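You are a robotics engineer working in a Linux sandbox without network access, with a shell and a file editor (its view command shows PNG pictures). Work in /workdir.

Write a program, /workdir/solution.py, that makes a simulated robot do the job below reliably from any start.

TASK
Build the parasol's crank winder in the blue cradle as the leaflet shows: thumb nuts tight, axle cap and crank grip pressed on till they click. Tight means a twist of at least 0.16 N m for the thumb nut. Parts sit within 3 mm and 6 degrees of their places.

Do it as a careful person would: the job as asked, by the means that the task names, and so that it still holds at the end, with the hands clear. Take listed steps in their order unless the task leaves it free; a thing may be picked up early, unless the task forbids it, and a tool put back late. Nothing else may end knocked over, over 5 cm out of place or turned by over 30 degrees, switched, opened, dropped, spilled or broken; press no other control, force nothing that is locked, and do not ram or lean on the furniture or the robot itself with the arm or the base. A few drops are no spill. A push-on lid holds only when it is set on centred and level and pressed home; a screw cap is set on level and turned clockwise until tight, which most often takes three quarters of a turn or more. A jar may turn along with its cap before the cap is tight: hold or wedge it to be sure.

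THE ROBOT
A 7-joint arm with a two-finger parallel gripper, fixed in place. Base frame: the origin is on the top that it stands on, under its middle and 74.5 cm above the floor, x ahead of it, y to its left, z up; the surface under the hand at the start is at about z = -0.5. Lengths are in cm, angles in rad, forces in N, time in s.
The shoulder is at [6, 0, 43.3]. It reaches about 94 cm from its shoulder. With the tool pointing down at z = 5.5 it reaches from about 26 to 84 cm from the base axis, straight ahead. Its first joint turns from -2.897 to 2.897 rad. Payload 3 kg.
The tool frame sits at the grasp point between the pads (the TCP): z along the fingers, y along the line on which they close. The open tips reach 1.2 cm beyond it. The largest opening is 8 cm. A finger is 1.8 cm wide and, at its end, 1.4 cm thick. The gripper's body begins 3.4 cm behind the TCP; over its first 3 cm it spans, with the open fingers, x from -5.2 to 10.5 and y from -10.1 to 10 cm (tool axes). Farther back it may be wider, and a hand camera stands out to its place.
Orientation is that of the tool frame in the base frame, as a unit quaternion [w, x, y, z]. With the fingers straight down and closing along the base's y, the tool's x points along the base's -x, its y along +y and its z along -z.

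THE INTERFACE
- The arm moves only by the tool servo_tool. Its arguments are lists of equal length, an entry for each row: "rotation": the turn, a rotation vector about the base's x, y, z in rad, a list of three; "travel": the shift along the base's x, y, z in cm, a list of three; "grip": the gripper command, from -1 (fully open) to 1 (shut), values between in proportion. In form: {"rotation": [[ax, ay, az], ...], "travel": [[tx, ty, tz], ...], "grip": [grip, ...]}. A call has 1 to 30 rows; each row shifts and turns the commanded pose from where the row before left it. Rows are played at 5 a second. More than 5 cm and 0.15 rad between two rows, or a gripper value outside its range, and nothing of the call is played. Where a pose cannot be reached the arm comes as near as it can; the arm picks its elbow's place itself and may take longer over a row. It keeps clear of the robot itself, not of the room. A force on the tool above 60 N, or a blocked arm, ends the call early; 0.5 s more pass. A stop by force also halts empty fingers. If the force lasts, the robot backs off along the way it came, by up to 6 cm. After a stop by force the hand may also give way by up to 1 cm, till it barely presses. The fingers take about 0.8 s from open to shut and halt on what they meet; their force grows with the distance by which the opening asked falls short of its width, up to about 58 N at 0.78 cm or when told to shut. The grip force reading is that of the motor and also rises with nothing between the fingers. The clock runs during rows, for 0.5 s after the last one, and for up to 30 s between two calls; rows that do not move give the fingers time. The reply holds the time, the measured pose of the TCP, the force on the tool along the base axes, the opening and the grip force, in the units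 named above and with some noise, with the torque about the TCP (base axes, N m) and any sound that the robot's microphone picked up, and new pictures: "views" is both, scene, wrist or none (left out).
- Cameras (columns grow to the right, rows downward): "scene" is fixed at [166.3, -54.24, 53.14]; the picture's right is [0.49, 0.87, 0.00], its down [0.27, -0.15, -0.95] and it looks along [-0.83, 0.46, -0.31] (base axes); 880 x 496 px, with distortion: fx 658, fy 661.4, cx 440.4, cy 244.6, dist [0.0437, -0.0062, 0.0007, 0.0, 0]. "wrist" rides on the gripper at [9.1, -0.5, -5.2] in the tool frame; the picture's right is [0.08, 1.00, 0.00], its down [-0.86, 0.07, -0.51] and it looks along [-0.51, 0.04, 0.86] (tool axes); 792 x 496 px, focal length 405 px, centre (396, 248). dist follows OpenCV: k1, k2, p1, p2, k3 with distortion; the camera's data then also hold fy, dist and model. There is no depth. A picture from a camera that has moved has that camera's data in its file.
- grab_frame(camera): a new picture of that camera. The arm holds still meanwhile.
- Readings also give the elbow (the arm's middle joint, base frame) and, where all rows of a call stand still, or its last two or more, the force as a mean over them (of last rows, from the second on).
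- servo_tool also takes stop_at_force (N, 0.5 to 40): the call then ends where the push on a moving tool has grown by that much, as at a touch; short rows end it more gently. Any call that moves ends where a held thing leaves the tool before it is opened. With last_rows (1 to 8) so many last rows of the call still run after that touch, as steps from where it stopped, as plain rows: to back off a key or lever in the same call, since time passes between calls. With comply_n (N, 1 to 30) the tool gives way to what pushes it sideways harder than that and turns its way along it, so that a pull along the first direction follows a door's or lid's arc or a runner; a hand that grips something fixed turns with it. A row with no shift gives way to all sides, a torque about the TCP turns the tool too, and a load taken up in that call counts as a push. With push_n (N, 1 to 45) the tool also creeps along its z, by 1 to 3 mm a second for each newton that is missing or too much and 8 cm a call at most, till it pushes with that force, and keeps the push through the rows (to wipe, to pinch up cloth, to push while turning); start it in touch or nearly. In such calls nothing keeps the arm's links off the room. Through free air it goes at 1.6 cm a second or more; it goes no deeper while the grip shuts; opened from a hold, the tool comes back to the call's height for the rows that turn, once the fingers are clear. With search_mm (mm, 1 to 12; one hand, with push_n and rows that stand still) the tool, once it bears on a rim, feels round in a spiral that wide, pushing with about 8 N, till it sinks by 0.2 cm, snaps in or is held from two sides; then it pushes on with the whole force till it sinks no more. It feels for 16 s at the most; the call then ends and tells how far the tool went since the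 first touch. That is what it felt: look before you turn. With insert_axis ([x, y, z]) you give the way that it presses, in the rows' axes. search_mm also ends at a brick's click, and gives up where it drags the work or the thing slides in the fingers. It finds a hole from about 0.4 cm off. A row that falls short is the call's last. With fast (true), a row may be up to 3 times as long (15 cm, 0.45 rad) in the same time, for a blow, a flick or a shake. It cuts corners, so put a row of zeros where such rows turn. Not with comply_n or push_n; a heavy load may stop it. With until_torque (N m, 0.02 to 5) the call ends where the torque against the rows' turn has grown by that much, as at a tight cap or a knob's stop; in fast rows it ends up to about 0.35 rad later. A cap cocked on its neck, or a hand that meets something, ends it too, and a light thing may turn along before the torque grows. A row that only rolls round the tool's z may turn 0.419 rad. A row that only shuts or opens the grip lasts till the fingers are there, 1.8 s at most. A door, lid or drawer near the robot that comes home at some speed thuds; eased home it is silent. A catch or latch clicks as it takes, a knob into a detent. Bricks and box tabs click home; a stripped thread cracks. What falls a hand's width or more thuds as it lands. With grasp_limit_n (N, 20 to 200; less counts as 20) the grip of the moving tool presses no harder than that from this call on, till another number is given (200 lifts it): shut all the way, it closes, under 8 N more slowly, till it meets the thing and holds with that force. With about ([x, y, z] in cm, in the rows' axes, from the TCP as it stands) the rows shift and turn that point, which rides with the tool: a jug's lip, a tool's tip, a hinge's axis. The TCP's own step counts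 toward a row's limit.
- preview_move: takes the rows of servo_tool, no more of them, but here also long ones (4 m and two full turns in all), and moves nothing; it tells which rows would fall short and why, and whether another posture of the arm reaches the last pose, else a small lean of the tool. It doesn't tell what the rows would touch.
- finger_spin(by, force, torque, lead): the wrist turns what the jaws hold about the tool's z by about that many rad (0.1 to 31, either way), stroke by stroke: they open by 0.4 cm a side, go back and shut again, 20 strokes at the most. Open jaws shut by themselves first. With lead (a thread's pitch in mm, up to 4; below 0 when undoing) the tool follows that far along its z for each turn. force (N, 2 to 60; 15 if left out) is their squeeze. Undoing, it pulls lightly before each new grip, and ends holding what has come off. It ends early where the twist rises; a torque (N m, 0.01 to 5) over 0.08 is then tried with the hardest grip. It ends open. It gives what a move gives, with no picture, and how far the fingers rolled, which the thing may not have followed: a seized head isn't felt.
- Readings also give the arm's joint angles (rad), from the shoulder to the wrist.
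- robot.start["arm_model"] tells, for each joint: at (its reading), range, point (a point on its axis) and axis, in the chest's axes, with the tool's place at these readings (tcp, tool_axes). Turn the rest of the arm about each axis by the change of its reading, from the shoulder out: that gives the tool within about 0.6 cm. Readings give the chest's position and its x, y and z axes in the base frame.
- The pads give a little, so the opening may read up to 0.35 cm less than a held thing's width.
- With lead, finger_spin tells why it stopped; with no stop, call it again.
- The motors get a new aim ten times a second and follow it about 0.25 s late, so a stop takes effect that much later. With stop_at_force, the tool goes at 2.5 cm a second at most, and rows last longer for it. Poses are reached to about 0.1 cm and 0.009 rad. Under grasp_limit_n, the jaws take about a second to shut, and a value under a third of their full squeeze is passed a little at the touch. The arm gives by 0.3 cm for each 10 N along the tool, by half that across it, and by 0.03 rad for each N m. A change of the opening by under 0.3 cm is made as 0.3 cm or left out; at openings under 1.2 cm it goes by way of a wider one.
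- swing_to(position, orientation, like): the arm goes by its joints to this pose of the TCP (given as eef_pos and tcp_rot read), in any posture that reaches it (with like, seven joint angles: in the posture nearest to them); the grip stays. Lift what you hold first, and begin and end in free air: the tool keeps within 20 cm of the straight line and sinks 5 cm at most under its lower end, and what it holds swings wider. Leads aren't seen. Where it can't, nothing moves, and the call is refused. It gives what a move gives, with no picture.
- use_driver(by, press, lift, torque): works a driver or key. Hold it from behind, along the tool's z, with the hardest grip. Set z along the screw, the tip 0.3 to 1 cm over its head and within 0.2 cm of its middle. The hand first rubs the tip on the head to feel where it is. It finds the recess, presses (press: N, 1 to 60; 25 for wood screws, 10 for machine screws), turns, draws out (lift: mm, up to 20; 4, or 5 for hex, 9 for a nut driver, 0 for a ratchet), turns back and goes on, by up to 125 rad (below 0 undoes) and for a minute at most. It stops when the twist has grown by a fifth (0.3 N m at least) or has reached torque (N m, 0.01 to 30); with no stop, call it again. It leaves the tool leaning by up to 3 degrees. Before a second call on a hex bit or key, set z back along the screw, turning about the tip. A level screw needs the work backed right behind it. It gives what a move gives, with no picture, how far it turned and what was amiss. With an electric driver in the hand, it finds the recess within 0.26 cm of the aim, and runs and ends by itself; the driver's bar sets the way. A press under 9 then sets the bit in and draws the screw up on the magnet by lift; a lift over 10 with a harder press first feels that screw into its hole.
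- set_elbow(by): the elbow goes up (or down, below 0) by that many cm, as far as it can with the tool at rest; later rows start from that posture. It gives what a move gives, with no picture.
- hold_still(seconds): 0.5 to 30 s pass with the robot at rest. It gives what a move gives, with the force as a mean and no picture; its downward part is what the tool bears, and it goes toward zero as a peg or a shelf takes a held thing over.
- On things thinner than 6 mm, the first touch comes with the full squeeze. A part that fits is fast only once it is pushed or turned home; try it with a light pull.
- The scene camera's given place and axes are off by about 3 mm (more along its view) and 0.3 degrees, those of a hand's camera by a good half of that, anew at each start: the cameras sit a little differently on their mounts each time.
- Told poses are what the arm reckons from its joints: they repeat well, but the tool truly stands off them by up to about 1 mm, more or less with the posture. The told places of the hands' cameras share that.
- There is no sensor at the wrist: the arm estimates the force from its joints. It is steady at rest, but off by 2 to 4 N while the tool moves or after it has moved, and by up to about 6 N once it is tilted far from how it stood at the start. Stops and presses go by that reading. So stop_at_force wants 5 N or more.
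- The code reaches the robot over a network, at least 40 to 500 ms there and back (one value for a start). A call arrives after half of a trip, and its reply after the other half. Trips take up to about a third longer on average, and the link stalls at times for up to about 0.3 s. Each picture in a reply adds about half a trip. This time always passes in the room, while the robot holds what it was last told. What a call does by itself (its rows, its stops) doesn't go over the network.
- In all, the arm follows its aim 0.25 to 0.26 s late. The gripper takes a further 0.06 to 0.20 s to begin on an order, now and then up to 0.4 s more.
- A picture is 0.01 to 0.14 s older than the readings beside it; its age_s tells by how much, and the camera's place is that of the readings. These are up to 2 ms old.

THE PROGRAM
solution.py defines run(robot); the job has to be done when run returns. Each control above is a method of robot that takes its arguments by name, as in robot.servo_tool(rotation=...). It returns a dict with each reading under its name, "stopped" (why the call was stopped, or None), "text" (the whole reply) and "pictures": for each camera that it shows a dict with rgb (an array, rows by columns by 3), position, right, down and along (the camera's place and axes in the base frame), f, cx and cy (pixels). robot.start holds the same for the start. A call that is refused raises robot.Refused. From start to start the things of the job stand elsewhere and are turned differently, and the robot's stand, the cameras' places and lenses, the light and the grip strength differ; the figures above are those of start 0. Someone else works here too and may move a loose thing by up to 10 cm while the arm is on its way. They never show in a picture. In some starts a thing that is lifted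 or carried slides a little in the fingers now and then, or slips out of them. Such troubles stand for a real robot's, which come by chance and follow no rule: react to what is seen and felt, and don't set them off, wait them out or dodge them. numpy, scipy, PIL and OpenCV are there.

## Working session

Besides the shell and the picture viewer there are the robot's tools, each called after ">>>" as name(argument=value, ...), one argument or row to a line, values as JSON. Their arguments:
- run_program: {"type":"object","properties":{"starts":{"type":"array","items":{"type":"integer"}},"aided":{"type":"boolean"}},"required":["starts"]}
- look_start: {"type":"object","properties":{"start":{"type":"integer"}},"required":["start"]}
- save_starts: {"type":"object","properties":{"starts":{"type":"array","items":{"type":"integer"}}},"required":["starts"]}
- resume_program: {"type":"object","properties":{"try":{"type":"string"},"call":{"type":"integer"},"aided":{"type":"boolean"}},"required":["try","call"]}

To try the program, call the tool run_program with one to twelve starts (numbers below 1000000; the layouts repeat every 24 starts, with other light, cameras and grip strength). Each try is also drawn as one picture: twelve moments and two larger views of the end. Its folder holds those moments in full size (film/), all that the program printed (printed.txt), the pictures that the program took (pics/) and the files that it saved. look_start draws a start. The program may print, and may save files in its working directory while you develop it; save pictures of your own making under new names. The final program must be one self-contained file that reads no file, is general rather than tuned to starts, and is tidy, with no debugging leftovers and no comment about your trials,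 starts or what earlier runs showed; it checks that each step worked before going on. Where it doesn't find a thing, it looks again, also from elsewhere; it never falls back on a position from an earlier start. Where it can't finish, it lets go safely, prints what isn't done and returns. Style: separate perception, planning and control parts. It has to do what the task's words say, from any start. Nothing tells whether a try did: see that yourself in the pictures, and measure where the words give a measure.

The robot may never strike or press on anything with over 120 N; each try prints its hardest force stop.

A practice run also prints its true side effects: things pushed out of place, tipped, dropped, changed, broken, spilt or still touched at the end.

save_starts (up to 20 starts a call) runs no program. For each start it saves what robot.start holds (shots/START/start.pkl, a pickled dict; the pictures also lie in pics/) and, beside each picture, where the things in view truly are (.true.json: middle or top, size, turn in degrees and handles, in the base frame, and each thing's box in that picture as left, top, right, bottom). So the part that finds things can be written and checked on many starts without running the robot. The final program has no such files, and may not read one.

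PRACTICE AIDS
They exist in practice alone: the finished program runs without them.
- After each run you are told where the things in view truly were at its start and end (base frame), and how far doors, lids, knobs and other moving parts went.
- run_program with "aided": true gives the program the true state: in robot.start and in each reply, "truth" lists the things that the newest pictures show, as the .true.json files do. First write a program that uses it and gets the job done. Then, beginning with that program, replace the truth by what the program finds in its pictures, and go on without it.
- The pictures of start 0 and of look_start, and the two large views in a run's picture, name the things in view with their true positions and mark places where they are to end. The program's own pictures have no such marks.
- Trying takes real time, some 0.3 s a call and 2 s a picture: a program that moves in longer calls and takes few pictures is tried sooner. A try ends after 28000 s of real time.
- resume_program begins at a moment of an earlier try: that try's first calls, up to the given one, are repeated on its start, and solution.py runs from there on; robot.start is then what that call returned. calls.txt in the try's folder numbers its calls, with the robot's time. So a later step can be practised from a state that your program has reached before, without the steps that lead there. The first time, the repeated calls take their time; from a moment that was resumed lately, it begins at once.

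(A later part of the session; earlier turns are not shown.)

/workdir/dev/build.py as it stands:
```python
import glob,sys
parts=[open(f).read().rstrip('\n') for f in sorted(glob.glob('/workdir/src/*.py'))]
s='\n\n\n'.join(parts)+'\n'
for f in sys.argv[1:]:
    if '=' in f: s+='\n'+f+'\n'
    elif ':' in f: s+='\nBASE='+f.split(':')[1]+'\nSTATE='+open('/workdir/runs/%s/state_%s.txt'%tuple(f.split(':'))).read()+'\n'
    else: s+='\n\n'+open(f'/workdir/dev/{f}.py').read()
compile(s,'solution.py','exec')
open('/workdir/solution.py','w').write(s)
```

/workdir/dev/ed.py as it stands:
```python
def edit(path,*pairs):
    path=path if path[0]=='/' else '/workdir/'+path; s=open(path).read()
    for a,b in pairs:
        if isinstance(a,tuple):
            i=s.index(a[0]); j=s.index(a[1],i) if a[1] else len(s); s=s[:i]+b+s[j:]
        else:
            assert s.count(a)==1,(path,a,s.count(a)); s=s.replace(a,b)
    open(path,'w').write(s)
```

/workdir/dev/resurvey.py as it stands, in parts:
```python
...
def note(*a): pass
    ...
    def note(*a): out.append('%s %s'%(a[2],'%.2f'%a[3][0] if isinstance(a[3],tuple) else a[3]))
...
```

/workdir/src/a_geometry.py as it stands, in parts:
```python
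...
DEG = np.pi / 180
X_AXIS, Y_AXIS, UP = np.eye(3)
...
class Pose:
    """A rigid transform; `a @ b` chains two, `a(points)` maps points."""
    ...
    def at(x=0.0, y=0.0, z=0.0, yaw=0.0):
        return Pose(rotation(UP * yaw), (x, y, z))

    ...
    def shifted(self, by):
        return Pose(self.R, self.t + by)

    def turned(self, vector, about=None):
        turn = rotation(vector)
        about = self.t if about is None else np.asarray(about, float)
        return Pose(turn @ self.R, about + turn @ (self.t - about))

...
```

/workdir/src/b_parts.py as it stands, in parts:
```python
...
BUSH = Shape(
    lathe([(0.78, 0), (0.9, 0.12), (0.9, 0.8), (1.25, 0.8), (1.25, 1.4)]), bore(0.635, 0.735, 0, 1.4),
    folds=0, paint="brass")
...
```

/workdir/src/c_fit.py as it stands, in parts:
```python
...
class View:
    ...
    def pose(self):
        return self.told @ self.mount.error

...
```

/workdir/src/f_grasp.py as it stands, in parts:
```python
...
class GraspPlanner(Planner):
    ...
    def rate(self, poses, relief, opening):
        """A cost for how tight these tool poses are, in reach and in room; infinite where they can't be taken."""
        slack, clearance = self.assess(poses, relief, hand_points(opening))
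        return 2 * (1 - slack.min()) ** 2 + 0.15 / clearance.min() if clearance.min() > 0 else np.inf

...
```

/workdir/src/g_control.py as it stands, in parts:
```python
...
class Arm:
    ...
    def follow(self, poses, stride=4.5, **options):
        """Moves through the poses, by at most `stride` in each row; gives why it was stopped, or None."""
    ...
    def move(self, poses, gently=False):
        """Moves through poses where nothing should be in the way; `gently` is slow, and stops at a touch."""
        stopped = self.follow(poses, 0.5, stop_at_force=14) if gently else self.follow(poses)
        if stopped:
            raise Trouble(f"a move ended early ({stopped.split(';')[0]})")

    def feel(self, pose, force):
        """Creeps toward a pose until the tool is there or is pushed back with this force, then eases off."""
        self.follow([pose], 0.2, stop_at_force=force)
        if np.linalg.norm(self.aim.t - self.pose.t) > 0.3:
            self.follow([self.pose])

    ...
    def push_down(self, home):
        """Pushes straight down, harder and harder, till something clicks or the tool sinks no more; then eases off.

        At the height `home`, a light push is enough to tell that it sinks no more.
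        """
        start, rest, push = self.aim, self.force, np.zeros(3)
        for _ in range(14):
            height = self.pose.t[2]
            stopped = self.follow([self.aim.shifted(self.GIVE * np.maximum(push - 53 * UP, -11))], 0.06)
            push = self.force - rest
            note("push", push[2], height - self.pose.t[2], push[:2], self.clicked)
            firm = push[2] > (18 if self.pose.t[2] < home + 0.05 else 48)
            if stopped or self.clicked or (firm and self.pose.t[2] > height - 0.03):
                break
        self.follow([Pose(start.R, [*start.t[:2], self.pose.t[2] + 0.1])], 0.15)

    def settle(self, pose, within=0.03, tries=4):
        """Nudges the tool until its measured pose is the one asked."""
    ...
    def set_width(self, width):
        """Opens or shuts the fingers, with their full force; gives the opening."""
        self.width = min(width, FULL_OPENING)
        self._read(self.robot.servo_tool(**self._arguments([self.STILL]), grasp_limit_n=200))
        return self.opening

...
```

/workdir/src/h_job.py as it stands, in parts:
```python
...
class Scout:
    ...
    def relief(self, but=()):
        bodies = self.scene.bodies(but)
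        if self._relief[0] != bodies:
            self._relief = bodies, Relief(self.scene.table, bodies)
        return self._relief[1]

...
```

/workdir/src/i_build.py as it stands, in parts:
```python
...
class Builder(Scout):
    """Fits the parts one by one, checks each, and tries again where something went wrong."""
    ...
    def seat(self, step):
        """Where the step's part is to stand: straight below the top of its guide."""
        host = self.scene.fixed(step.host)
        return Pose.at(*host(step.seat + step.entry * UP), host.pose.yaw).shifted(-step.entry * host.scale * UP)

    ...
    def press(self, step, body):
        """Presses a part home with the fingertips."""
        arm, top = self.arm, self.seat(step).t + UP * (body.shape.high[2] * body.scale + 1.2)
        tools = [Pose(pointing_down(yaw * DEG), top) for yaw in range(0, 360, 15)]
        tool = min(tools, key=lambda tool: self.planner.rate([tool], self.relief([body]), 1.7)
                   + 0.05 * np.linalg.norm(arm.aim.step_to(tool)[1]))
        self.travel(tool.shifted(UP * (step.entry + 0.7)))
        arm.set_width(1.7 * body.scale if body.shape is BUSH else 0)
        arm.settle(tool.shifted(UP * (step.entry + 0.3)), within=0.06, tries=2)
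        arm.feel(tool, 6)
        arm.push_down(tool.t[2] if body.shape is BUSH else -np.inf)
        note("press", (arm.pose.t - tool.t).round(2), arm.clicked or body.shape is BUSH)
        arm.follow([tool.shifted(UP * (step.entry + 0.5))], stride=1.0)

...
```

>>> resume_program(
  try="036_start12",
  call=127,
  aided=true,
)

```text
start 12: the program ran to its end; ended at 764 s after 294 calls; force stops 4, the hardest at 71 N; side effects: none; picture: runs/038_start12/film.png
truly, at the start (base frame, cm): green winder case middle [79.9, -36.3, 2.6], turned 55.0 degrees; brass bush middle [38.3, -5.3, -0.2], turned 132.0 degrees; hex axle middle [62.9, -29.2, 3.9], turned 109.0 degrees; cord spool middle [49.1, -7.6, -0.1], turned 19.0 degrees; ratchet wheel middle [46.0, -37.1, -0.2], turned -81.0 degrees; red pawl middle [64.1, -19.2, -0.4], turned -59.0 degrees; green hood middle [29.2, 7.5, 1.7], turned 163.0 degrees; brass bush middle [62.4, -12.4, -0.2], turned 179.0 degrees; crank arm middle [66.1, -50.8, 0.6], turned 59.0 degrees; thumb nut middle [36.7, -10.1, -0.2], turned 3.0 degrees; thumb nut middle [28.5, -15.4, -0.2], turned -34.0 degrees; red axle cap middle [22.6, -24.8, -0.1], turned -108.0 degrees; crank grip middle [56.3, -11.8, 0.2], turned 58.0 degrees; leaflet middle [66.5, 2.5, 11.8], turned -33.0 degrees; wooden axle block middle [62.9, -29.2, 0.5], turned -35.0 degrees
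truly, at the end (base frame, cm): green winder case middle [49.8, -19.8, 3.4], turned -42.0 degrees; brass bush middle [49.3, -19.4, 1.3], turned 145.0 degrees; hex axle middle [62.9, -29.2, 3.9], turned 109.0 degrees; cord spool middle [49.1, -7.6, -0.1], turned 19.0 degrees; ratchet wheel middle [46.0, -37.1, -0.2], turned -81.0 degrees; red pawl middle [64.1, -19.2, -0.4], turned -59.0 degrees; green hood middle [29.2, 7.5, 1.7], turned 163.0 degrees; brass bush middle [62.4, -12.4, -0.2], turned 179.0 degrees; crank arm middle [66.1, -50.8, 0.6], turned 59.0 degrees; thumb nut middle [36.7, -10.1, -0.2], turned 3.0 degrees; thumb nut middle [28.5, -15.4, -0.2], turned -34.0 degrees; red axle cap middle [22.6, -24.8, -0.1], turned -108.0 degrees; crank grip middle [56.3, -11.8, 0.2], turned 58.0 degrees; wooden axle block middle [62.9, -29.2, 0.5], turned -35.0 degrees; leaflet middle [66.5, 2.5, 11.8], turned -33.0 degrees
SystemExit
real 563 cpu 8 pics 8
```

```bash
cd /workdir && dev/lg | grep -B1 press | cut -c1-100 | head -40 | grep -v '^--' | paste - - ; python3 dev/build.py 036_start10:189 TRIES=8 dbg rec
```

```text
[35 p8] push 50.90 .01 [-6. 3.2] False	[36 p8] press [-.02 -.01 -.09] True
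[52 p8] push 50.00 .00 [-5.7 .7] False	[53 p8] press [-.04 .01 -.07] True
[68 p8] push 49.40 .00 [-4. 1.6] False	[69 p8] press [.02 -.01 -.08] True
[82 p8] push 48.30 .00 [-4.6 3.4] False	[83 p8] press [.04 -.03 -.05] True
[98 p8] push 50.10 .00 [-8.6 4.] False	[99 p8] press [-.05 -.02 -.09] True
[112 p8] push 48.70 .00 [-6.8 3.8] False	[113 p8] press [-.02 .01 -.07] True
[129 p8] push 50.50 .00 [-5.1 3.6] False	[130 p8] press [-.06 .05 -.09] True
[146 p8] push 53.00 .00 [-4.6 3.5] False	[147 p8] press [-.08 -.09 -.02] True
[162 p8] push 49.50 .01 [-7.3 4.3] False	[163 p8] press [-.08 .01 -.07] True
[179 p8] push 50.40 .00 [-5.9 2.7] False	[180 p8] press [-.01 -.05 -.1] True
[195 p8] push 52.70 .00 [-6.3 1.] False	[196 p8] press [.03 .23 -.07] True
[209 p8] push 48.20 .00 [-7. 1.8] False	[210 p8] press [-.03 .08 -.07] True
[226 p8] push 49.60 .00 [-4.7 1.8] False	[227 p8] press [-.05 .1 -.06] True
[243 p8] push 50.40 .00 [-5.6 3.3] False	
```

>>> resume_program(
  try="036_start10",
  call=189,
  aided=true,
)

```text
start 10: the program ran to its end; ended at 1139 s after 561 calls; force stops 0; side effects: none; picture: runs/039_start10/film.png
truly, at the start (base frame, cm): green winder case middle [82.1, 36.5, 2.8], turned 85.0 degrees; brass bush middle [44.6, 29.0, 0.3], turned 178.0 degrees; hex axle middle [69.6, 37.7, 4.0], turned 89.0 degrees; cord spool middle [55.6, 40.4, 0.4], turned -146.0 degrees; ratchet wheel middle [71.3, 17.0, 0.2], turned -63.0 degrees; red pawl middle [61.5, 16.0, 0.1], turned -177.0 degrees; green hood middle [28.2, 37.2, 2.0], turned 66.0 degrees; brass bush middle [44.6, 36.1, 0.3], turned -119.0 degrees; crank arm middle [76.8, 19.8, 1.0], turned -57.0 degrees; thumb nut middle [70.8, 24.5, 0.2], turned -147.0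 degrees; thumb nut middle [62.4, 35.0, 0.2], turned -94.0 degrees; red axle cap middle [71.3, 11.8, 0.3], turned 48.0 degrees; crank grip middle [25.9, 24.7, 0.7], turned 153.0 degrees; leaflet middle [63.0, 55.7, 11.9], turned 6.0 degrees
truly, at the end (base frame, cm): green winder case middle [56.8, 24.6, 3.6], turned 4.0 degrees; green hood middle [56.8, 24.6, 4.2], turned 5.0 degrees; brass bush middle [56.3, 24.5, 6.5], turned -115.0 degrees; crank arm middle [58.9, 24.7, 8.5], turned 5.0 degrees; thumb nut middle [62.3, 25.0, 6.3], turned 120.0 degrees; thumb nut middle [51.3, 24.2, 6.3], turned -93.0 degrees; red axle cap middle [56.5, 24.5, 9.0], turned 49.0 degrees; crank grip middle [61.7, 24.9, 9.8], turned -77.0 degrees; wooden axle block middle [67.3, 38.0, 0.9], turned -23.0 degrees
[360 p82] ===== withdrawal STATE 748
real 961 cpu 83 pics 82
```

```bash
cd /workdir; dev/lg | head -14; dev/brief 39
```

```text
[0 p1] ===== survey []
[0 p1] ===== axle STATE 190
[2 p3] measure .44 .52 moved [-2.68 .46 -.] tilt 8.84 low .45
[2 p3] direct [.07 -.12 5.79] r[-127.3 127.3 -.] tilt 8.84 [56.19 24.56 .93] r[. . 64.6]
[8 p4] closed .99 want 1.03 [-. .06 .01] r[-.1 -.1 .4]
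[11 p5] held .68 354 [.06 -.06 -.01] r[-.1 -1. -.7]
[11 p5] host CASE .60 1412 [-.01 -.03 .03] r[. . -.1]
[14 p5] lowered [.02 .01 .07] drop .00 False
[18 p7] host CASE .62 2409 [-.03 -. -.] r[. . .1]
[18 p7] check .48 .56 [.04 .05 .05] r[-. . -.7] free .49 [.02 .06 .07] r[.1 .3 -1.2]
[18 p7] ===== spool STATE 222
[20 p9] measure .72 .72 moved [-.03 .03 -.03] tilt .15 low .06
[20 p9] direct [-. -. 1.36] r[-90. 155.9 .] tilt .15 [56.15 24.52 2.34] r[. . 4.6]
[26 p10] closed 3.87 want 3.95 [-.01 -.01 -.06] r[.2 -.2 .]
## 039_start10
 axle S 190: [2 p3] measure .44 .52 moved [-2.68 .46 -.] tilt 8.84 low .45
 pawl S 286: [56 p21] aside tilt 0
 hood S 341: [98 p32] held .65 717 [-.02 -. .34] r[-.2 -.4 .1]
 first thumb nut S 379: [147 p38] tighten .10 .18
[152 p38] tighten .09 .19
[157 p38] tighten .11 .30
 second thumb nut S 445: [195 p44] tighten .08 .13
[200 p44] tighten .10 .13
[205 p44] tighten .09 .28
 crank arm S 555: crank arm: it slipped out of the fingers
 crank arm S 573: [254 p58] search Search CRANK .43 [68.91 19.81 .9] r[-84.7 32.9 -23.7]
[256 p60] aside tilt 7
crank arm: it slipped out of the fingers
 crank arm S 600: [266 p64] search Search CRANK .44 [48.57 35.51 -.37] r[.1 -.1 -70.4]
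 crank's turn S 748: The winder is built.
 withdrawal S 748: real 961 cpu 83 pics 82
  call 320 heard: snap;  call 356 heard: snap;
```

```bash
cd /workdir && grep "passed its limit" -B3 runs/038_start12/calls_log.txt | sed 's/stops so far.*stopped/ /;s/stops so far.*//;s/(the readings.*//;s/the force on the tool passed its limit//' | cut -c1-190
```

```text
50 servo_ 355.1 [-0.13, 0.06, -0.33]  -> [49.29, -19.41, 3.27] F [-7.0, 4.4, 41.6] Tz 0.04 op 1.85 0.6
51 servo_ 357.2 [-0.1, 0.05, -0.33]  -> [49.29, -19.41, 3.26] F [-7.1, 3.5, 48.0] Tz 0.07 op 1.85 0.3
52 servo_ 358.9 [-0.1, 0.03, -0.16]  -> [49.29, -19.41, 3.26] F [-6.2, 1.9, 50.2] Tz 0.07 op 1.85 0.5
53 servo_ 362.5 [0.52, -0.24, 2.12]  -> [49.26, -19.4, 3.3] F [-1.5, 0.7, -0.4] Tz -0.05 op 1.85 0.1   in row 14:  at 71 N 
--
110 servo_ 471.9 [-0.05, 0.05, -0.33]  -> [49.32, -19.42, 3.29] F [-5.2, 4.6, 34.9] Tz 0.02 op 1.85 0.5 
111 servo_ 474.0 [-0.07, 0.05, -0.33]  -> [49.32, -19.41, 3.29] F [-5.3, 3.9, 41.8] Tz 0.03 op 1.85 0.6 
112 servo_ 476.1 [-0.07, 0.04, -0.33]  -> [49.33, -19.41, 3.29] F [-7.3, 4.9, 49.7] Tz 0.03 op 1.85 0.2 
113 servo_ 479.7 [0.27, -0.2, 2.0]  -> [49.28, -19.4, 3.3] F [-1.5, 0.7, 2.0] Tz 0.03 op 1.85 0.2   in row 14:  at 60 N 
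--
193 servo_ 630.3 [-0.09, 0.03, -0.33]  -> [49.31, -19.43, 3.26] F [-5.5, 2.7, 39.3] Tz -0.04 op 1.82 0.1 
194 servo_ 632.3 [-0.08, 0.04, -0.33]  -> [49.31, -19.43, 3.26] F [-6.2, 1.9, 46.7] Tz 0.0 op 1.82 0.2 
195 servo_ 634.2 [-0.09, 0.03, -0.23]  -> [49.31, -19.42, 3.26] F [-6.6, 1.1, 54.0] Tz 0.02 op 1.82 0.3 
196 servo_ 637.8 [0.44, -0.19, 2.2]  -> [49.33, -19.18, 3.3] F [-0.8, 0.9, 1.8] Tz -0.01 op 1.82 0.1   in row 14:  at 60 N 
--
207 servo_ 658.1 [-0.09, 0.04, -0.33]  -> [49.27, -19.42, 3.27] F [-8.3, 1.9, 34.2] Tz 0.0 op 1.85 0.2 
208 servo_ 660.3 [-0.1, 0.03, -0.33]  -> [49.26, -19.41, 3.27] F [-7.6, 2.3, 41.4] Tz -0.04 op 1.85 0.2 
209 servo_ 662.4 [-0.09, 0.04, -0.33]  -> [49.26, -19.41, 3.27] F [-8.5, 1.6, 49.0] Tz 0.0 op 1.85 0.9 
210 servo_ 666.0 [0.38, -0.18, 1.98]  -> [49.27, -19.33, 3.3] F [-0.5, 0.3, 0.6] Tz 0.0 op 1.82 0.1   in row 14:  at 60 N 
```

```bash
cd /workdir/dev && python3 - <<'E'
from ed import edit
edit('src/g_control.py',
('''        self.follow([Pose(start.R, [*start.t[:2], self.pose.t[2] + 0.1])], 0.15)
''','''        for share in (0.5, 1):
            self.follow([self.aim.shifted(share * ([*start.t[:2], self.pose.t[2] + 0.3] - self.aim.t))], 0.3)
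'''))
E
cd ..; python3 dev/build.py 036_start12:127 TRIES=8 dbg t_press rec
```

```text
(no output)
```

>>> resume_program(
  try="036_start12",
  call=127,
  aided=true,
)

```text
start 12: the program ran to its end; ended at 763 s after 307 calls; force stops 5, the hardest at 79 N; side effects: none; picture: runs/040_start12/film.png
truly, at the start (base frame, cm): green winder case middle [79.9, -36.3, 2.6], turned 55.0 degrees; brass bush middle [38.3, -5.3, -0.2], turned 132.0 degrees; hex axle middle [62.9, -29.2, 3.9], turned 109.0 degrees; cord spool middle [49.1, -7.6, -0.1], turned 19.0 degrees; ratchet wheel middle [46.0, -37.1, -0.2], turned -81.0 degrees; red pawl middle [64.1, -19.2, -0.4], turned -59.0 degrees; green hood middle [29.2, 7.5, 1.7], turned 163.0 degrees; brass bush middle [62.4, -12.4, -0.2], turned 179.0 degrees; crank arm middle [66.1, -50.8, 0.6], turned 59.0 degrees; thumb nut middle [36.7, -10.1, -0.2], turned 3.0 degrees; thumb nut middle [28.5, -15.4, -0.2], turned -34.0 degrees; red axle cap middle [22.6, -24.8, -0.1], turned -108.0 degrees; crank grip middle [56.3, -11.8, 0.2], turned 58.0 degrees; leaflet middle [66.5, 2.5, 11.8], turned -33.0 degrees; wooden axle block middle [62.9, -29.2, 0.5], turned -35.0 degrees
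truly, at the end (base frame, cm): green winder case middle [49.8, -19.9, 3.4], turned -42.0 degrees; brass bush middle [49.4, -19.4, 1.3], turned 153.0 degrees; hex axle middle [62.9, -29.2, 3.9], turned 109.0 degrees; cord spool middle [49.1, -7.6, -0.1], turned 19.0 degrees; ratchet wheel middle [46.0, -37.1, -0.2], turned -81.0 degrees; red pawl middle [64.1, -19.2, -0.4], turned -59.0 degrees; green hood middle [29.2, 7.5, 1.7], turned 163.0 degrees; brass bush middle [62.4, -12.4, -0.2], turned 179.0 degrees; crank arm middle [66.1, -50.8, 0.6], turned 59.0 degrees; thumb nut middle [36.7, -10.1, -0.2], turned 3.0 degrees; thumb nut middle [28.5, -15.4, -0.2], turned -34.0 degrees; red axle cap middle [22.6, -24.8, -0.1], turned -108.0 degrees; crank grip middle [56.3, -11.8, 0.2], turned 58.0 degrees; wooden axle block middle [62.9, -29.2, 0.5], turned -35.0 degrees; leaflet middle [66.5, 2.5, 11.8], turned -33.0 degrees
SystemExit
real 555 cpu 8 pics 8
```

```bash
cd /workdir && grep "passed its limit" -B2 runs/040_start12/calls_log.txt | sed 's/stops so far.*stopped/ /;s/stops so far.*//;s/(the readings.*//;s/the force on the tool passed its limit//' | cut -c1-190; grep -c . runs/040_start12/calls_log.txt; awk '/ op 1\./{for(i=1;i<=NF;i++) if($i=="op") printf "%s ",$(i+1)}' runs/040_start12/calls_log.txt | tr ' ' '\n' | uniq | tr '\n' ' '; sed -n 1,3p runs/040_start12/calls.txt | cut -c1-200
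```

```text
107 servo_ 454.2 [-0.13, 0.05, -0.18]  -> [49.37, -19.47, 3.25] F [-7.0, 3.9, 49.7] Tz -0.03 op 1.78 0.1
108 servo_ 456.1 [0.26, -0.11, 1.18]  -> [49.38, -19.47, 3.26] F [-3.7, 0.2, 22.5] Tz 0.03 op 1.78 0.0
109 servo_ 457.7 [0.26, -0.11, 1.19]  -> [49.38, -19.46, 3.36] F [-1.1, 1.0, 0.4] Tz 0.04 op 1.82 0.0   in row 4:  at 67 N 
--
141 servo_ 515.9 [-0.12, 0.05, -0.19]  -> [49.34, -19.42, 3.27] F [-6.7, 3.7, 51.8] Tz 0.07 op 1.78 0.1 
142 servo_ 517.8 [0.27, -0.12, 1.2]  -> [49.33, -19.43, 3.28] F [-1.0, 1.0, 21.6] Tz 0.01 op 1.82 0.8 
143 servo_ 519.4 [0.27, -0.12, 1.21]  -> [49.3, -19.45, 3.28] F [-4.8, 1.0, 8.5] Tz -0.14 op 1.82 0.1   in row 4:  at 79 N 
--
206 servo_ 636.5 [-0.12, 0.04, -0.18]  -> [49.32, -19.46, 3.25] F [-7.6, 1.9, 48.6] Tz -0.03 op 1.82 0.4 
207 servo_ 638.4 [0.26, -0.08, 1.18]  -> [49.32, -19.46, 3.26] F [-2.7, -0.6, 21.1] Tz -0.02 op 1.82 0.7 
208 servo_ 640.0 [0.26, -0.08, 1.19]  -> [49.21, -19.4, 3.29] F [-0.3, 0.1, 6.4] Tz 0.07 op 1.82 0.0   in row 4:  at 60 N 
--
239 servo_ 697.4 [-0.1, 0.04, -0.26]  -> [49.32, -19.45, 3.25] F [-6.9, 2.9, 51.6] Tz 0.07 op 1.78 0.1 
240 servo_ 699.4 [0.24, -0.07, 1.22]  -> [49.32, -19.45, 3.26] F [-3.1, -1.2, 22.1] Tz 0.12 op 1.78 0.1 
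241 servo_ 701.0 [0.24, -0.07, 1.23]  -> [49.29, -19.41, 3.29] F [-1.4, 0.2, 0.7] Tz -0.01 op 1.82 0.1   in row 4:  at 60 N 
--
272 servo_ 758.2 [-0.11, 0.04, -0.16]  -> [49.29, -19.47, 3.26] F [-7.3, 1.0, 49.2] Tz -0.02 op 1.82 0.4 
273 servo_ 760.2 [0.27, -0.1, 1.18]  -> [49.3, -19.48, 3.27] F [-2.6, -1.3, 21.7] Tz 0.02 op 1.82 0.1 
274 servo_ 761.9 [0.27, -0.1, 1.19]  -> [49.34, -19.43, 3.33] F [-0.7, -0.7, 1.3] Tz -0.02 op 1.82 0.1   in row 5:  at 60 N 
283
1.82 1.78 1.82 1.78 1.82 1.78 1.82 1.78 1.82 1.78 1.82 1.78 1.82 1 0.3 s grab_frame
2 0.9 s grab_frame
3 1.7 s preview_move
```

```bash
cd /workdir && cat > dev/t_press.py <<'E'
_press=Builder.press
def _many(self,step,body):
    _press(self,step,body)
    a=self.arm; top=a.aim
    for name,w,hard,lift in (('closed',0,1,0.3),('narrow',1.4,1,0.3),('fast',1.7,1,4.9),('light',1.7,0,0.3),('wide',2.0,1,0.3)):
        out=[]
        a.set_width(w*body.scale)
        for k in range(14):
            a.follow([top]); a.feel(top.shifted(-UP*1.6),6); start=a.aim
            d=np.array([-0.45,0.18,-2.0])*(1 if hard else .5)
            a.follow([start.shifted(d*.8)],0.2); a.follow([start.shifted(d)],0.1); F=a.force
            s=a.follow([start.shifted(d*.5)],0.3) or a.follow([start.shifted(UP*(0.3 if lift<1 else 3.5))],lift)
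            out.append(s.split(' at ')[1].split()[0] if s else '-')
        note(name,F,' '.join(out)); a.follow([top])
    raise SystemExit
Builder.press=_many
E
python3 dev/build.py 036_start12:127 TRIES=8 dbg t_press rec
```

```text
(no output)
```

>>> resume_program(
  try="036_start12",
  call=127,
  aided=true,
)

```text
start 12: the program ran to its end; ended at 1158 s after 490 calls; force stops 8, the hardest at 126 N; side effects: none; picture: runs/041_start12/film.png
truly, at the start (base frame, cm): green winder case middle [79.9, -36.3, 2.6], turned 55.0 degrees; brass bush middle [38.3, -5.3, -0.2], turned 132.0 degrees; hex axle middle [62.9, -29.2, 3.9], turned 109.0 degrees; cord spool middle [49.1, -7.6, -0.1], turned 19.0 degrees; ratchet wheel middle [46.0, -37.1, -0.2], turned -81.0 degrees; red pawl middle [64.1, -19.2, -0.4], turned -59.0 degrees; green hood middle [29.2, 7.5, 1.7], turned 163.0 degrees; brass bush middle [62.4, -12.4, -0.2], turned 179.0 degrees; crank arm middle [66.1, -50.8, 0.6], turned 59.0 degrees; thumb nut middle [36.7, -10.1, -0.2], turned 3.0 degrees; thumb nut middle [28.5, -15.4, -0.2], turned -34.0 degrees; red axle cap middle [22.6, -24.8, -0.1], turned -108.0 degrees; crank grip middle [56.3, -11.8, 0.2], turned 58.0 degrees; leaflet middle [66.5, 2.5, 11.8], turned -33.0 degrees; wooden axle block middle [62.9, -29.2, 0.5], turned -35.0 degrees
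truly, at the end (base frame, cm): green winder case middle [49.7, -19.8, 3.4], turned -42.0 degrees; brass bush middle [49.3, -19.3, 1.3], turned 156.0 degrees; hex axle middle [62.9, -29.2, 3.9], turned 109.0 degrees; cord spool middle [49.1, -7.6, -0.1], turned 19.0 degrees; ratchet wheel middle [46.0, -37.1, -0.2], turned -81.0 degrees; red pawl middle [64.1, -19.2, -0.4], turned -59.0 degrees; green hood middle [29.2, 7.5, 1.7], turned 163.0 degrees; brass bush middle [62.4, -12.4, -0.2], turned 179.0 degrees; crank arm middle [66.1, -50.8, 0.6], turned 59.0 degrees; thumb nut middle [36.7, -10.1, -0.2], turned 3.0 degrees; thumb nut middle [28.5, -15.4, -0.2], turned -34.0 degrees; red axle cap middle [22.6, -24.8, -0.1], turned -108.0 degrees; crank grip middle [56.3, -11.8, 0.2], turned 58.0 degrees; wooden axle block middle [62.9, -29.2, 0.5], turned -35.0 degrees; leaflet middle [66.5, 2.5, 11.8], turned -33.0 degrees
SystemExit
real 1006 cpu 6 pics 8
```

```bash
cd /workdir && dev/lg | grep -E "closed|narrow|fast|light|wide"
```

```text
[12 p7] closed 2.52 want 2.70 [.03 -.02 -.06] r[.1 -.1 -.2]
[127 p8] closed [-5.5 2.3 48.8] - - - - - - - - - - - - - -
[213 p8] narrow [-6.5 2.8 48.2] - - - - - 60 - - - - - 60 - -
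[299 p8] fast [-6.1 1.5 49.8] - - 60 - 98 - 126 90 - - - - - -
[385 p8] light [-3.7 2.5 25.8] - - - - - - - - - - - - - -
[471 p8] wide [-6.9 . 50.6] - - - - - - - - - - - - - -
```

```bash
cd /workdir && grep "passed its limit" runs/041_start12/calls_log.txt | sed 's/stops so far.*stopped/ /;s/stops so far.*//;s/(the readings.*//;s/the force on the tool passed its limit//' | cut -c1-190; for n in 122 208 380 466; do grep -E "^$n " -A5 runs/041_start12/calls_log.txt | sed 's/stops so far.*//' | cut -c1-150; done
```

```text
41 servo_ 334.1 [0.24, -0.12, 1.11]  -> [49.15, -19.46, 3.28] F [-1.5, 0.4, -0.4] Tz 0.0 op 1.82 0.1   in row 3:  at 61 N 
165 servo_ 581.7 [0.23, -0.09, 1.3]  -> [49.27, -19.38, 3.3] F [-0.8, 1.1, 1.9] Tz -0.04 op 1.5 0.1   in row 5:  at 60 N 
201 servo_ 654.5 [0.23, -0.09, 1.3]  -> [49.31, -19.36, 3.28] F [-1.1, -0.7, 0.2] Tz 0.09 op 1.5 0.3   in row 5:  at 60 N 
233 servo_ 716.3 [0.23, -0.09, 4.5]  -> [49.33, -19.31, 3.27] F [-2.1, 2.6, 4.5] Tz 0.04 op 1.78 0.0   in row 1:  at 60 N 
245 servo_ 739.1 [0.23, -0.09, 4.5]  -> [49.31, -19.35, 3.28] F [-1.3, 0.5, 4.3] Tz 0.11 op 1.78 0.1   in row 1:  at 98 N 
257 servo_ 761.8 [0.23, -0.09, 4.5]  -> [49.32, -19.33, 3.31] F [-8.0, -1.8, 29.2] Tz -0.01 op 1.78 0.1   in row 1:  at 126 N 
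263 servo_ 773.1 [0.23, -0.09, 4.5]  -> [49.35, -19.52, 3.32] F [-0.8, 0.1, 0.0] Tz -0.04 op 1.78 0.1   in row 1:  at 90 N 
381 servo_ 979.1 [0.0, 0.0, -1.6] {'stop_at_force': 6} -> [49.27, -19.51, 3.29] F [-2.2, 0.6, 2.0] Tz -0.14 op 1.78 0.1   in row 9:  at 60 N 
122 servo_ 495.3 [0.0, 0.04, 1.04]  -> [49.34, -19.37, 4.61] F [-1.1, 0.7, -0.2] Tz -0.02 op 0.0 35.6 
123 servo_ 498.2 [0.0, 0.0, -1.6] {'stop_at_force': 6} -> [49.42, -19.36, 3.31] F [-1.1, 0.8, 0.3] Tz -0.01 op 0.0 35.5 
124 servo_ 500.9 [-0.36, 0.14, -1.6]  -> [49.37, -19.37, 3.29] F [-3.8, 2.9, 38.9] Tz -0.07 op 0.0 35.5 
125 servo_ 502.8 [-0.09, 0.04, -0.4]  -> [49.37, -19.37, 3.29] F [-5.5, 2.3, 48.8] Tz -0.04 op 0.0 36.1 
126 servo_ 504.6 [0.23, -0.09, 1.0]  -> [49.38, -19.37, 3.29] F [-2.5, 0.8, 24.5] Tz -0.01 op 0.0 36.2 
127 servo_ 506.4 [0.23, -0.09, 1.3]  -> [49.36, -19.32, 3.52] F [-1.0, 1.0, -0.2] Tz -0.05 op 0.0 35.3 
208 servo_ 667.8 [-0.06, -0.01, 1.04]  -> [49.28, -19.38, 4.61] F [-1.2, 1.4, 0.1] Tz 0.04 op 1.5 0.0 
209 servo_ 670.6 [0.0, 0.0, -1.6] {'stop_at_force': 6} -> [49.33, -19.45, 3.29] F [-1.4, 1.4, 0.3] Tz 0.02 op 1.5 0.0 
210 servo_ 673.3 [-0.36, 0.14, -1.6]  -> [49.24, -19.44, 3.28] F [-6.8, 2.0, 38.6] Tz 0.0 op 1.5 0.0 
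211 servo_ 675.2 [-0.09, 0.04, -0.4]  -> [49.25, -19.44, 3.28] F [-6.5, 2.8, 48.2] Tz -0.03 op 1.5 0.2 
212 servo_ 676.9 [0.23, -0.09, 1.0]  -> [49.26, -19.44, 3.28] F [-2.5, 1.7, 22.9] Tz 0.02 op 1.5 0.1 
213 servo_ 678.8 [0.23, -0.09, 1.3]  -> [49.33, -19.39, 3.52] F [-1.4, 0.5, -0.5] Tz -0.01 op 1.5 0.1 
380 servo_ 976.3 [0.02, 0.03, 1.01]  -> [49.27, -19.49, 4.61] F [-0.7, 1.3, -0.4] Tz -0.11 op 1.78 0.0 
381 servo_ 979.1 [0.0, 0.0, -1.6] {'stop_at_force': 6} -> [49.27, -19.51, 3.29] F [-2.2, 0.6, 2.0] Tz -0.14 op 1.78 0.1 
382 servo_ 981.0 [-0.18, 0.07, -0.8]  -> [49.29, -19.52, 3.28] F [-3.7, 0.7, 21.2] Tz -0.1 op 1.78 0.1 
383 servo_ 982.5 [-0.05, 0.02, -0.2]  -> [49.28, -19.52, 3.28] F [-3.7, 2.5, 25.8] Tz -0.14 op 1.78 0.0 
384 servo_ 983.7 [0.11, -0.04, 0.5]  -> [49.28, -19.52, 3.28] F [-3.1, 1.2, 13.9] Tz -0.14 op 1.78 0.0 
385 servo_ 985.2 [0.11, -0.05, 0.8]  -> [49.25, -19.55, 3.56] F [-1.5, -0.1, -0.4] Tz -0.08 op 1.78 0.1 
466 servo_ 1146.0 [0.03, -0.07, 1.02]  -> [49.34, -19.4, 4.53] F [-1.0, -0.9, 0.6] Tz -0.07 op 2.2 0.1 
467 servo_ 1148.9 [0.0, 0.0, -1.6] {'stop_at_force': 6} -> [49.39, -19.39, 3.3] F [-2.0, 0.0, 1.8] Tz 0.02 op 2.2 0.0 
468 servo_ 1151.6 [-0.36, 0.14, -1.6]  -> [49.39, -19.39, 3.27] F [-5.4, 0.3, 40.5] Tz 0.0 op 2.2 0.5 
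469 servo_ 1153.5 [-0.09, 0.04, -0.4]  -> [49.39, -19.39, 3.27] F [-6.9, 0.0, 50.6] Tz -0.04 op 2.2 0.3 
470 servo_ 1155.2 [0.23, -0.09, 1.0]  -> [49.4, -19.4, 3.28] F [-3.7, -1.1, 25.6] Tz 0.03 op 2.2 0.6 
471 servo_ 1157.1 [0.23, -0.09, 1.3]  -> [49.32, -19.34, 3.52] F [-0.7, -0.1, 0.9] Tz 0.05 op 2.2 0.0 
```

```bash
cd /workdir && cat > dev/t_press.py <<'E'
_press=Builder.press
def _many(self,step,body):
    _press(self,step,body)
    a=self.arm; top0=a.aim
    for name,w,tilt,yaw in (('tilt',1.7,5,0),('wide',2.0,0,0),('widetilt',2.0,5,0),('wideyaw',2.0,0,11),('yaw',1.7,0,11)):
        out=[]; a.follow([top0.shifted(UP)])
        a.set_width(w*body.scale)
        top=top0@Pose.at(yaw=yaw*DEG)
        if tilt: top=top.turned(top.R[:,1]*-tilt*DEG,about=top([0,0,1.15]))@Pose.at(x=-0.45)
        for k in range(20):
            a.follow([top]); a.feel(top.shifted(-UP*1.6),6); start=a.aim
            d=np.array([-0.45,0.18,-2.0])
            a.follow([start.shifted(d)],0.2); F=a.force; z=a.pose.t[2]
            s=a.follow([start.shifted(UP*0.3)],0.2)
            out.append(s.split(' at ')[1].split()[0] if s else '-')
        note('##',name,F,z,' '.join(out)); a.follow([top])
    raise SystemExit
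Builder.press=_many
E
python3 dev/build.py 036_start12:127 TRIES=8 dbg t_press rec
```

```text
(no output)
```

>>> resume_program(
  try="036_start12",
  call=127,
  aided=true,
)

```text
start 12: the program ran to its end; ended at 1382 s after 471 calls; force stops 9, the hardest at 70 N; side effects: none; picture: runs/042_start12/film.png
truly, at the start (base frame, cm): green winder case middle [79.9, -36.3, 2.6], turned 55.0 degrees; brass bush middle [38.3, -5.3, -0.2], turned 132.0 degrees; hex axle middle [62.9, -29.2, 3.9], turned 109.0 degrees; cord spool middle [49.1, -7.6, -0.1], turned 19.0 degrees; ratchet wheel middle [46.0, -37.1, -0.2], turned -81.0 degrees; red pawl middle [64.1, -19.2, -0.4], turned -59.0 degrees; green hood middle [29.2, 7.5, 1.7], turned 163.0 degrees; brass bush middle [62.4, -12.4, -0.2], turned 179.0 degrees; crank arm middle [66.1, -50.8, 0.6], turned 59.0 degrees; thumb nut middle [36.7, -10.1, -0.2], turned 3.0 degrees; thumb nut middle [28.5, -15.4, -0.2], turned -34.0 degrees; red axle cap middle [22.6, -24.8, -0.1], turned -108.0 degrees; crank grip middle [56.3, -11.8, 0.2], turned 58.0 degrees; leaflet middle [66.5, 2.5, 11.8], turned -33.0 degrees; wooden axle block middle [62.9, -29.2, 0.5], turned -35.0 degrees
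truly, at the end (base frame, cm): green winder case middle [49.8, -19.9, 3.4], turned -42.0 degrees; brass bush middle [49.3, -19.5, 1.3], turned 143.0 degrees; hex axle middle [62.9, -29.2, 3.9], turned 109.0 degrees; cord spool middle [49.1, -7.6, -0.1], turned 19.0 degrees; ratchet wheel middle [46.0, -37.1, -0.2], turned -81.0 degrees; red pawl middle [64.1, -19.2, -0.4], turned -59.0 degrees; green hood middle [29.2, 7.5, 1.7], turned 163.0 degrees; brass bush middle [62.4, -12.4, -0.2], turned 179.0 degrees; crank arm middle [66.1, -50.8, 0.6], turned 59.0 degrees; thumb nut middle [36.7, -10.1, -0.2], turned 3.0 degrees; thumb nut middle [28.5, -15.4, -0.2], turned -34.0 degrees; red axle cap middle [22.6, -24.8, -0.1], turned -108.0 degrees; crank grip middle [56.3, -11.8, 0.2], turned 58.0 degrees; wooden axle block middle [62.9, -29.2, 0.5], turned -35.0 degrees; leaflet middle [66.5, 2.5, 11.8], turned -33.0 degrees
SystemExit
real 942 cpu 6 pics 8
```

```bash
cd /workdir && dev/lg | grep -E "##"; grep "passed its limit" runs/042_start12/calls_log.txt | sed 's/stops so far.*stopped/ /;s/stops so far.*//;s/(the readings.*//;s/the force on the tool passed its limit//' | cut -c1-190
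```

```text
[120 p8] ## tilt [-4.4 2.1 46.9] 3.35 60 70 - - - - - - - - - - - - - - 60 - 60 -
[203 p8] ## wide [-5.4 4.5 47.3] 3.25 - - - - - - - - - - - - - - - - - - - -
[286 p8] ## widetilt [-2.9 .3 45.9] 3.29 - - - - - - - - - - - - - - - - - - - -
[369 p8] ## wideyaw [-4.2 3.1 46.9] 3.25 - - - - - - - - - - - - - - - - - - - -
[452 p8] ## yaw [-5.4 1.6 50.2] 3.26 - 60 60 - - - - - - - - - 60 - 60 - 60 - - -
44 servo_ 344.6 [0.45, -0.18, 2.3]  -> [49.36, -19.67, 3.36] F [-1.4, 1.0, 0.8] Tz 0.01 op 1.82 0.1   in row 11:  at 60 N 
48 servo_ 354.4 [0.45, -0.18, 2.3]  -> [49.34, -19.7, 3.37] F [-1.6, 0.2, -0.2] Tz 0.0 op 1.82 0.1   in row 10:  at 70 N 
108 servo_ 508.2 [0.45, -0.18, 2.3]  -> [49.41, -19.85, 3.42] F [-0.6, 1.7, 1.3] Tz 0.02 op 1.82 0.0   in row 10:  at 60 N 
116 servo_ 528.6 [0.45, -0.18, 2.3]  -> [49.4, -19.75, 3.36] F [-1.7, 1.2, 2.5] Tz 0.01 op 1.82 0.1   in row 11:  at 60 N 
380 servo_ 1195.7 [0.45, -0.18, 2.3]  -> [49.24, -19.37, 3.38] F [-1.9, 0.4, 1.6] Tz 0.02 op 1.82 0.1   in row 11:  at 60 N 
384 servo_ 1205.7 [0.45, -0.18, 2.3]  -> [49.46, -19.44, 3.27] F [-2.1, -0.2, 3.9] Tz 0.01 op 1.82 0.1   in row 11:  at 60 N 
424 servo_ 1309.0 [0.45, -0.18, 2.3]  -> [49.33, -19.42, 3.28] F [-1.2, -0.3, 0.9] Tz 0.01 op 1.82 0.1   in row 11:  at 60 N 
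432 servo_ 1329.2 [0.45, -0.18, 2.3]  -> [49.33, -19.31, 3.29] F [-0.2, 0.4, 1.0] Tz 0.06 op 1.82 0.1   in row 11:  at 60 N 
440 servo_ 1349.6 [0.45, -0.18, 2.3]  -> [49.34, -19.37, 3.27] F [-0.7, -0.1, 2.6] Tz 0.06 op 1.82 0.1   in row 11:  at 60 N 
```

```bash
cd /workdir/dev && python3 - <<'E'
from ed import edit
edit('src/g_control.py',
('''        for share in (0.5, 1):
            self.follow([self.aim.shifted(share * ([*start.t[:2], self.pose.t[2] + 0.3] - self.aim.t))], 0.3)
''','''        self.follow([Pose(start.R, [*start.t[:2], self.pose.t[2] + 0.3])], 0.15)
'''))
edit('src/i_build.py',
('''        tool = min(tools, key=lambda tool: self.planner.rate([tool], self.relief([body]), 1.7)
''','''        width = 2.05 * body.scale if body.shape is BUSH else 0  # on the rim of a bush, else on the middle
        tool = min(tools, key=lambda tool: self.planner.rate([tool], self.relief([body]), width)
'''),
('arm.set_width(1.7 * body.scale if body.shape is BUSH else 0)','arm.set_width(width)'),
('''        arm.settle(tool.shifted(UP * (step.entry + 0.3)), within=0.06, tries=2)
''','''        arm.move([tool.shifted(UP * max(step.short + 0.4, body.pose.t[2] - self.seat(step).t[2] + 0.3))], gently=True)
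        arm.settle(arm.aim, within=0.05, tries=3)
'''))
E
cd ..; grep -n "def press" -A18 src/i_build.py
```

```text
179:    def press(self, step, body):
180-        """Presses a part home with the fingertips."""
181-        arm, top = self.arm, self.seat(step).t + UP * (body.shape.high[2] * body.scale + 1.2)
182-        tools = [Pose(pointing_down(yaw * DEG), top) for yaw in range(0, 360, 15)]
183-        width = 2.05 * body.scale if body.shape is BUSH else 0  # on the rim of a bush, else on the middle
184-        tool = min(tools, key=lambda tool: self.planner.rate([tool], self.relief([body]), width)
185-                   + 0.05 * np.linalg.norm(arm.aim.step_to(tool)[1]))
186-        self.travel(tool.shifted(UP * (step.entry + 0.7)))
187-        arm.set_width(width)
188-        arm.move([tool.shifted(UP * max(step.short + 0.4, body.pose.t[2] - self.seat(step).t[2] + 0.3))], gently=True)
189-        arm.settle(arm.aim, within=0.05, tries=3)
190-        arm.feel(tool, 6)
191-        arm.push_down(tool.t[2] if body.shape is BUSH else -np.inf)
192-        note("press", (arm.pose.t - tool.t).round(2), arm.clicked or body.shape is BUSH)
193-        arm.follow([tool.shifted(UP * (step.entry + 0.5))], stride=1.0)
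194-
195-    def on_guide(self, step, body, views):
196-        """The best fit of a part at any height on its guide."""
197-        guesses = [body.moved_to(self.seat(step).shifted(UP * z)) for z in np.arange(0, step.entry + 0.2, 0.2)]
```

```bash
cd /workdir && python3 dev/build.py TRIES=8 dbg rec && grep -n "def push_down" -A17 src/g_control.py && ls runs | tail -3
```

```text
101:    def push_down(self, home):
102-        """Pushes straight down, harder and harder, till something clicks or the tool sinks no more; then eases off.
103-
104-        At the height `home`, a light push is enough to tell that it sinks no more.
105-        """
106-        start, rest, push = self.aim, self.force, np.zeros(3)
107-        for _ in range(14):
108-            height = self.pose.t[2]
109-            stopped = self.follow([self.aim.shifted(self.GIVE * np.maximum(push - 53 * UP, -11))], 0.06)
110-            push = self.force - rest
111-            note("push", push[2], height - self.pose.t[2], push[:2], self.clicked)
112-            firm = push[2] > (18 if self.pose.t[2] < home + 0.05 else 48)
113-            if stopped or self.clicked or (firm and self.pose.t[2] > height - 0.03):
114-                break
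115-        self.follow([Pose(start.R, [*start.t[:2], self.pose.t[2] + 0.3])], 0.15)
116-
117-    def settle(self, pose, within=0.03, tries=4):
118-        """Nudges the tool until its measured pose is the one asked."""
040_start12
041_start12
042_start12
```

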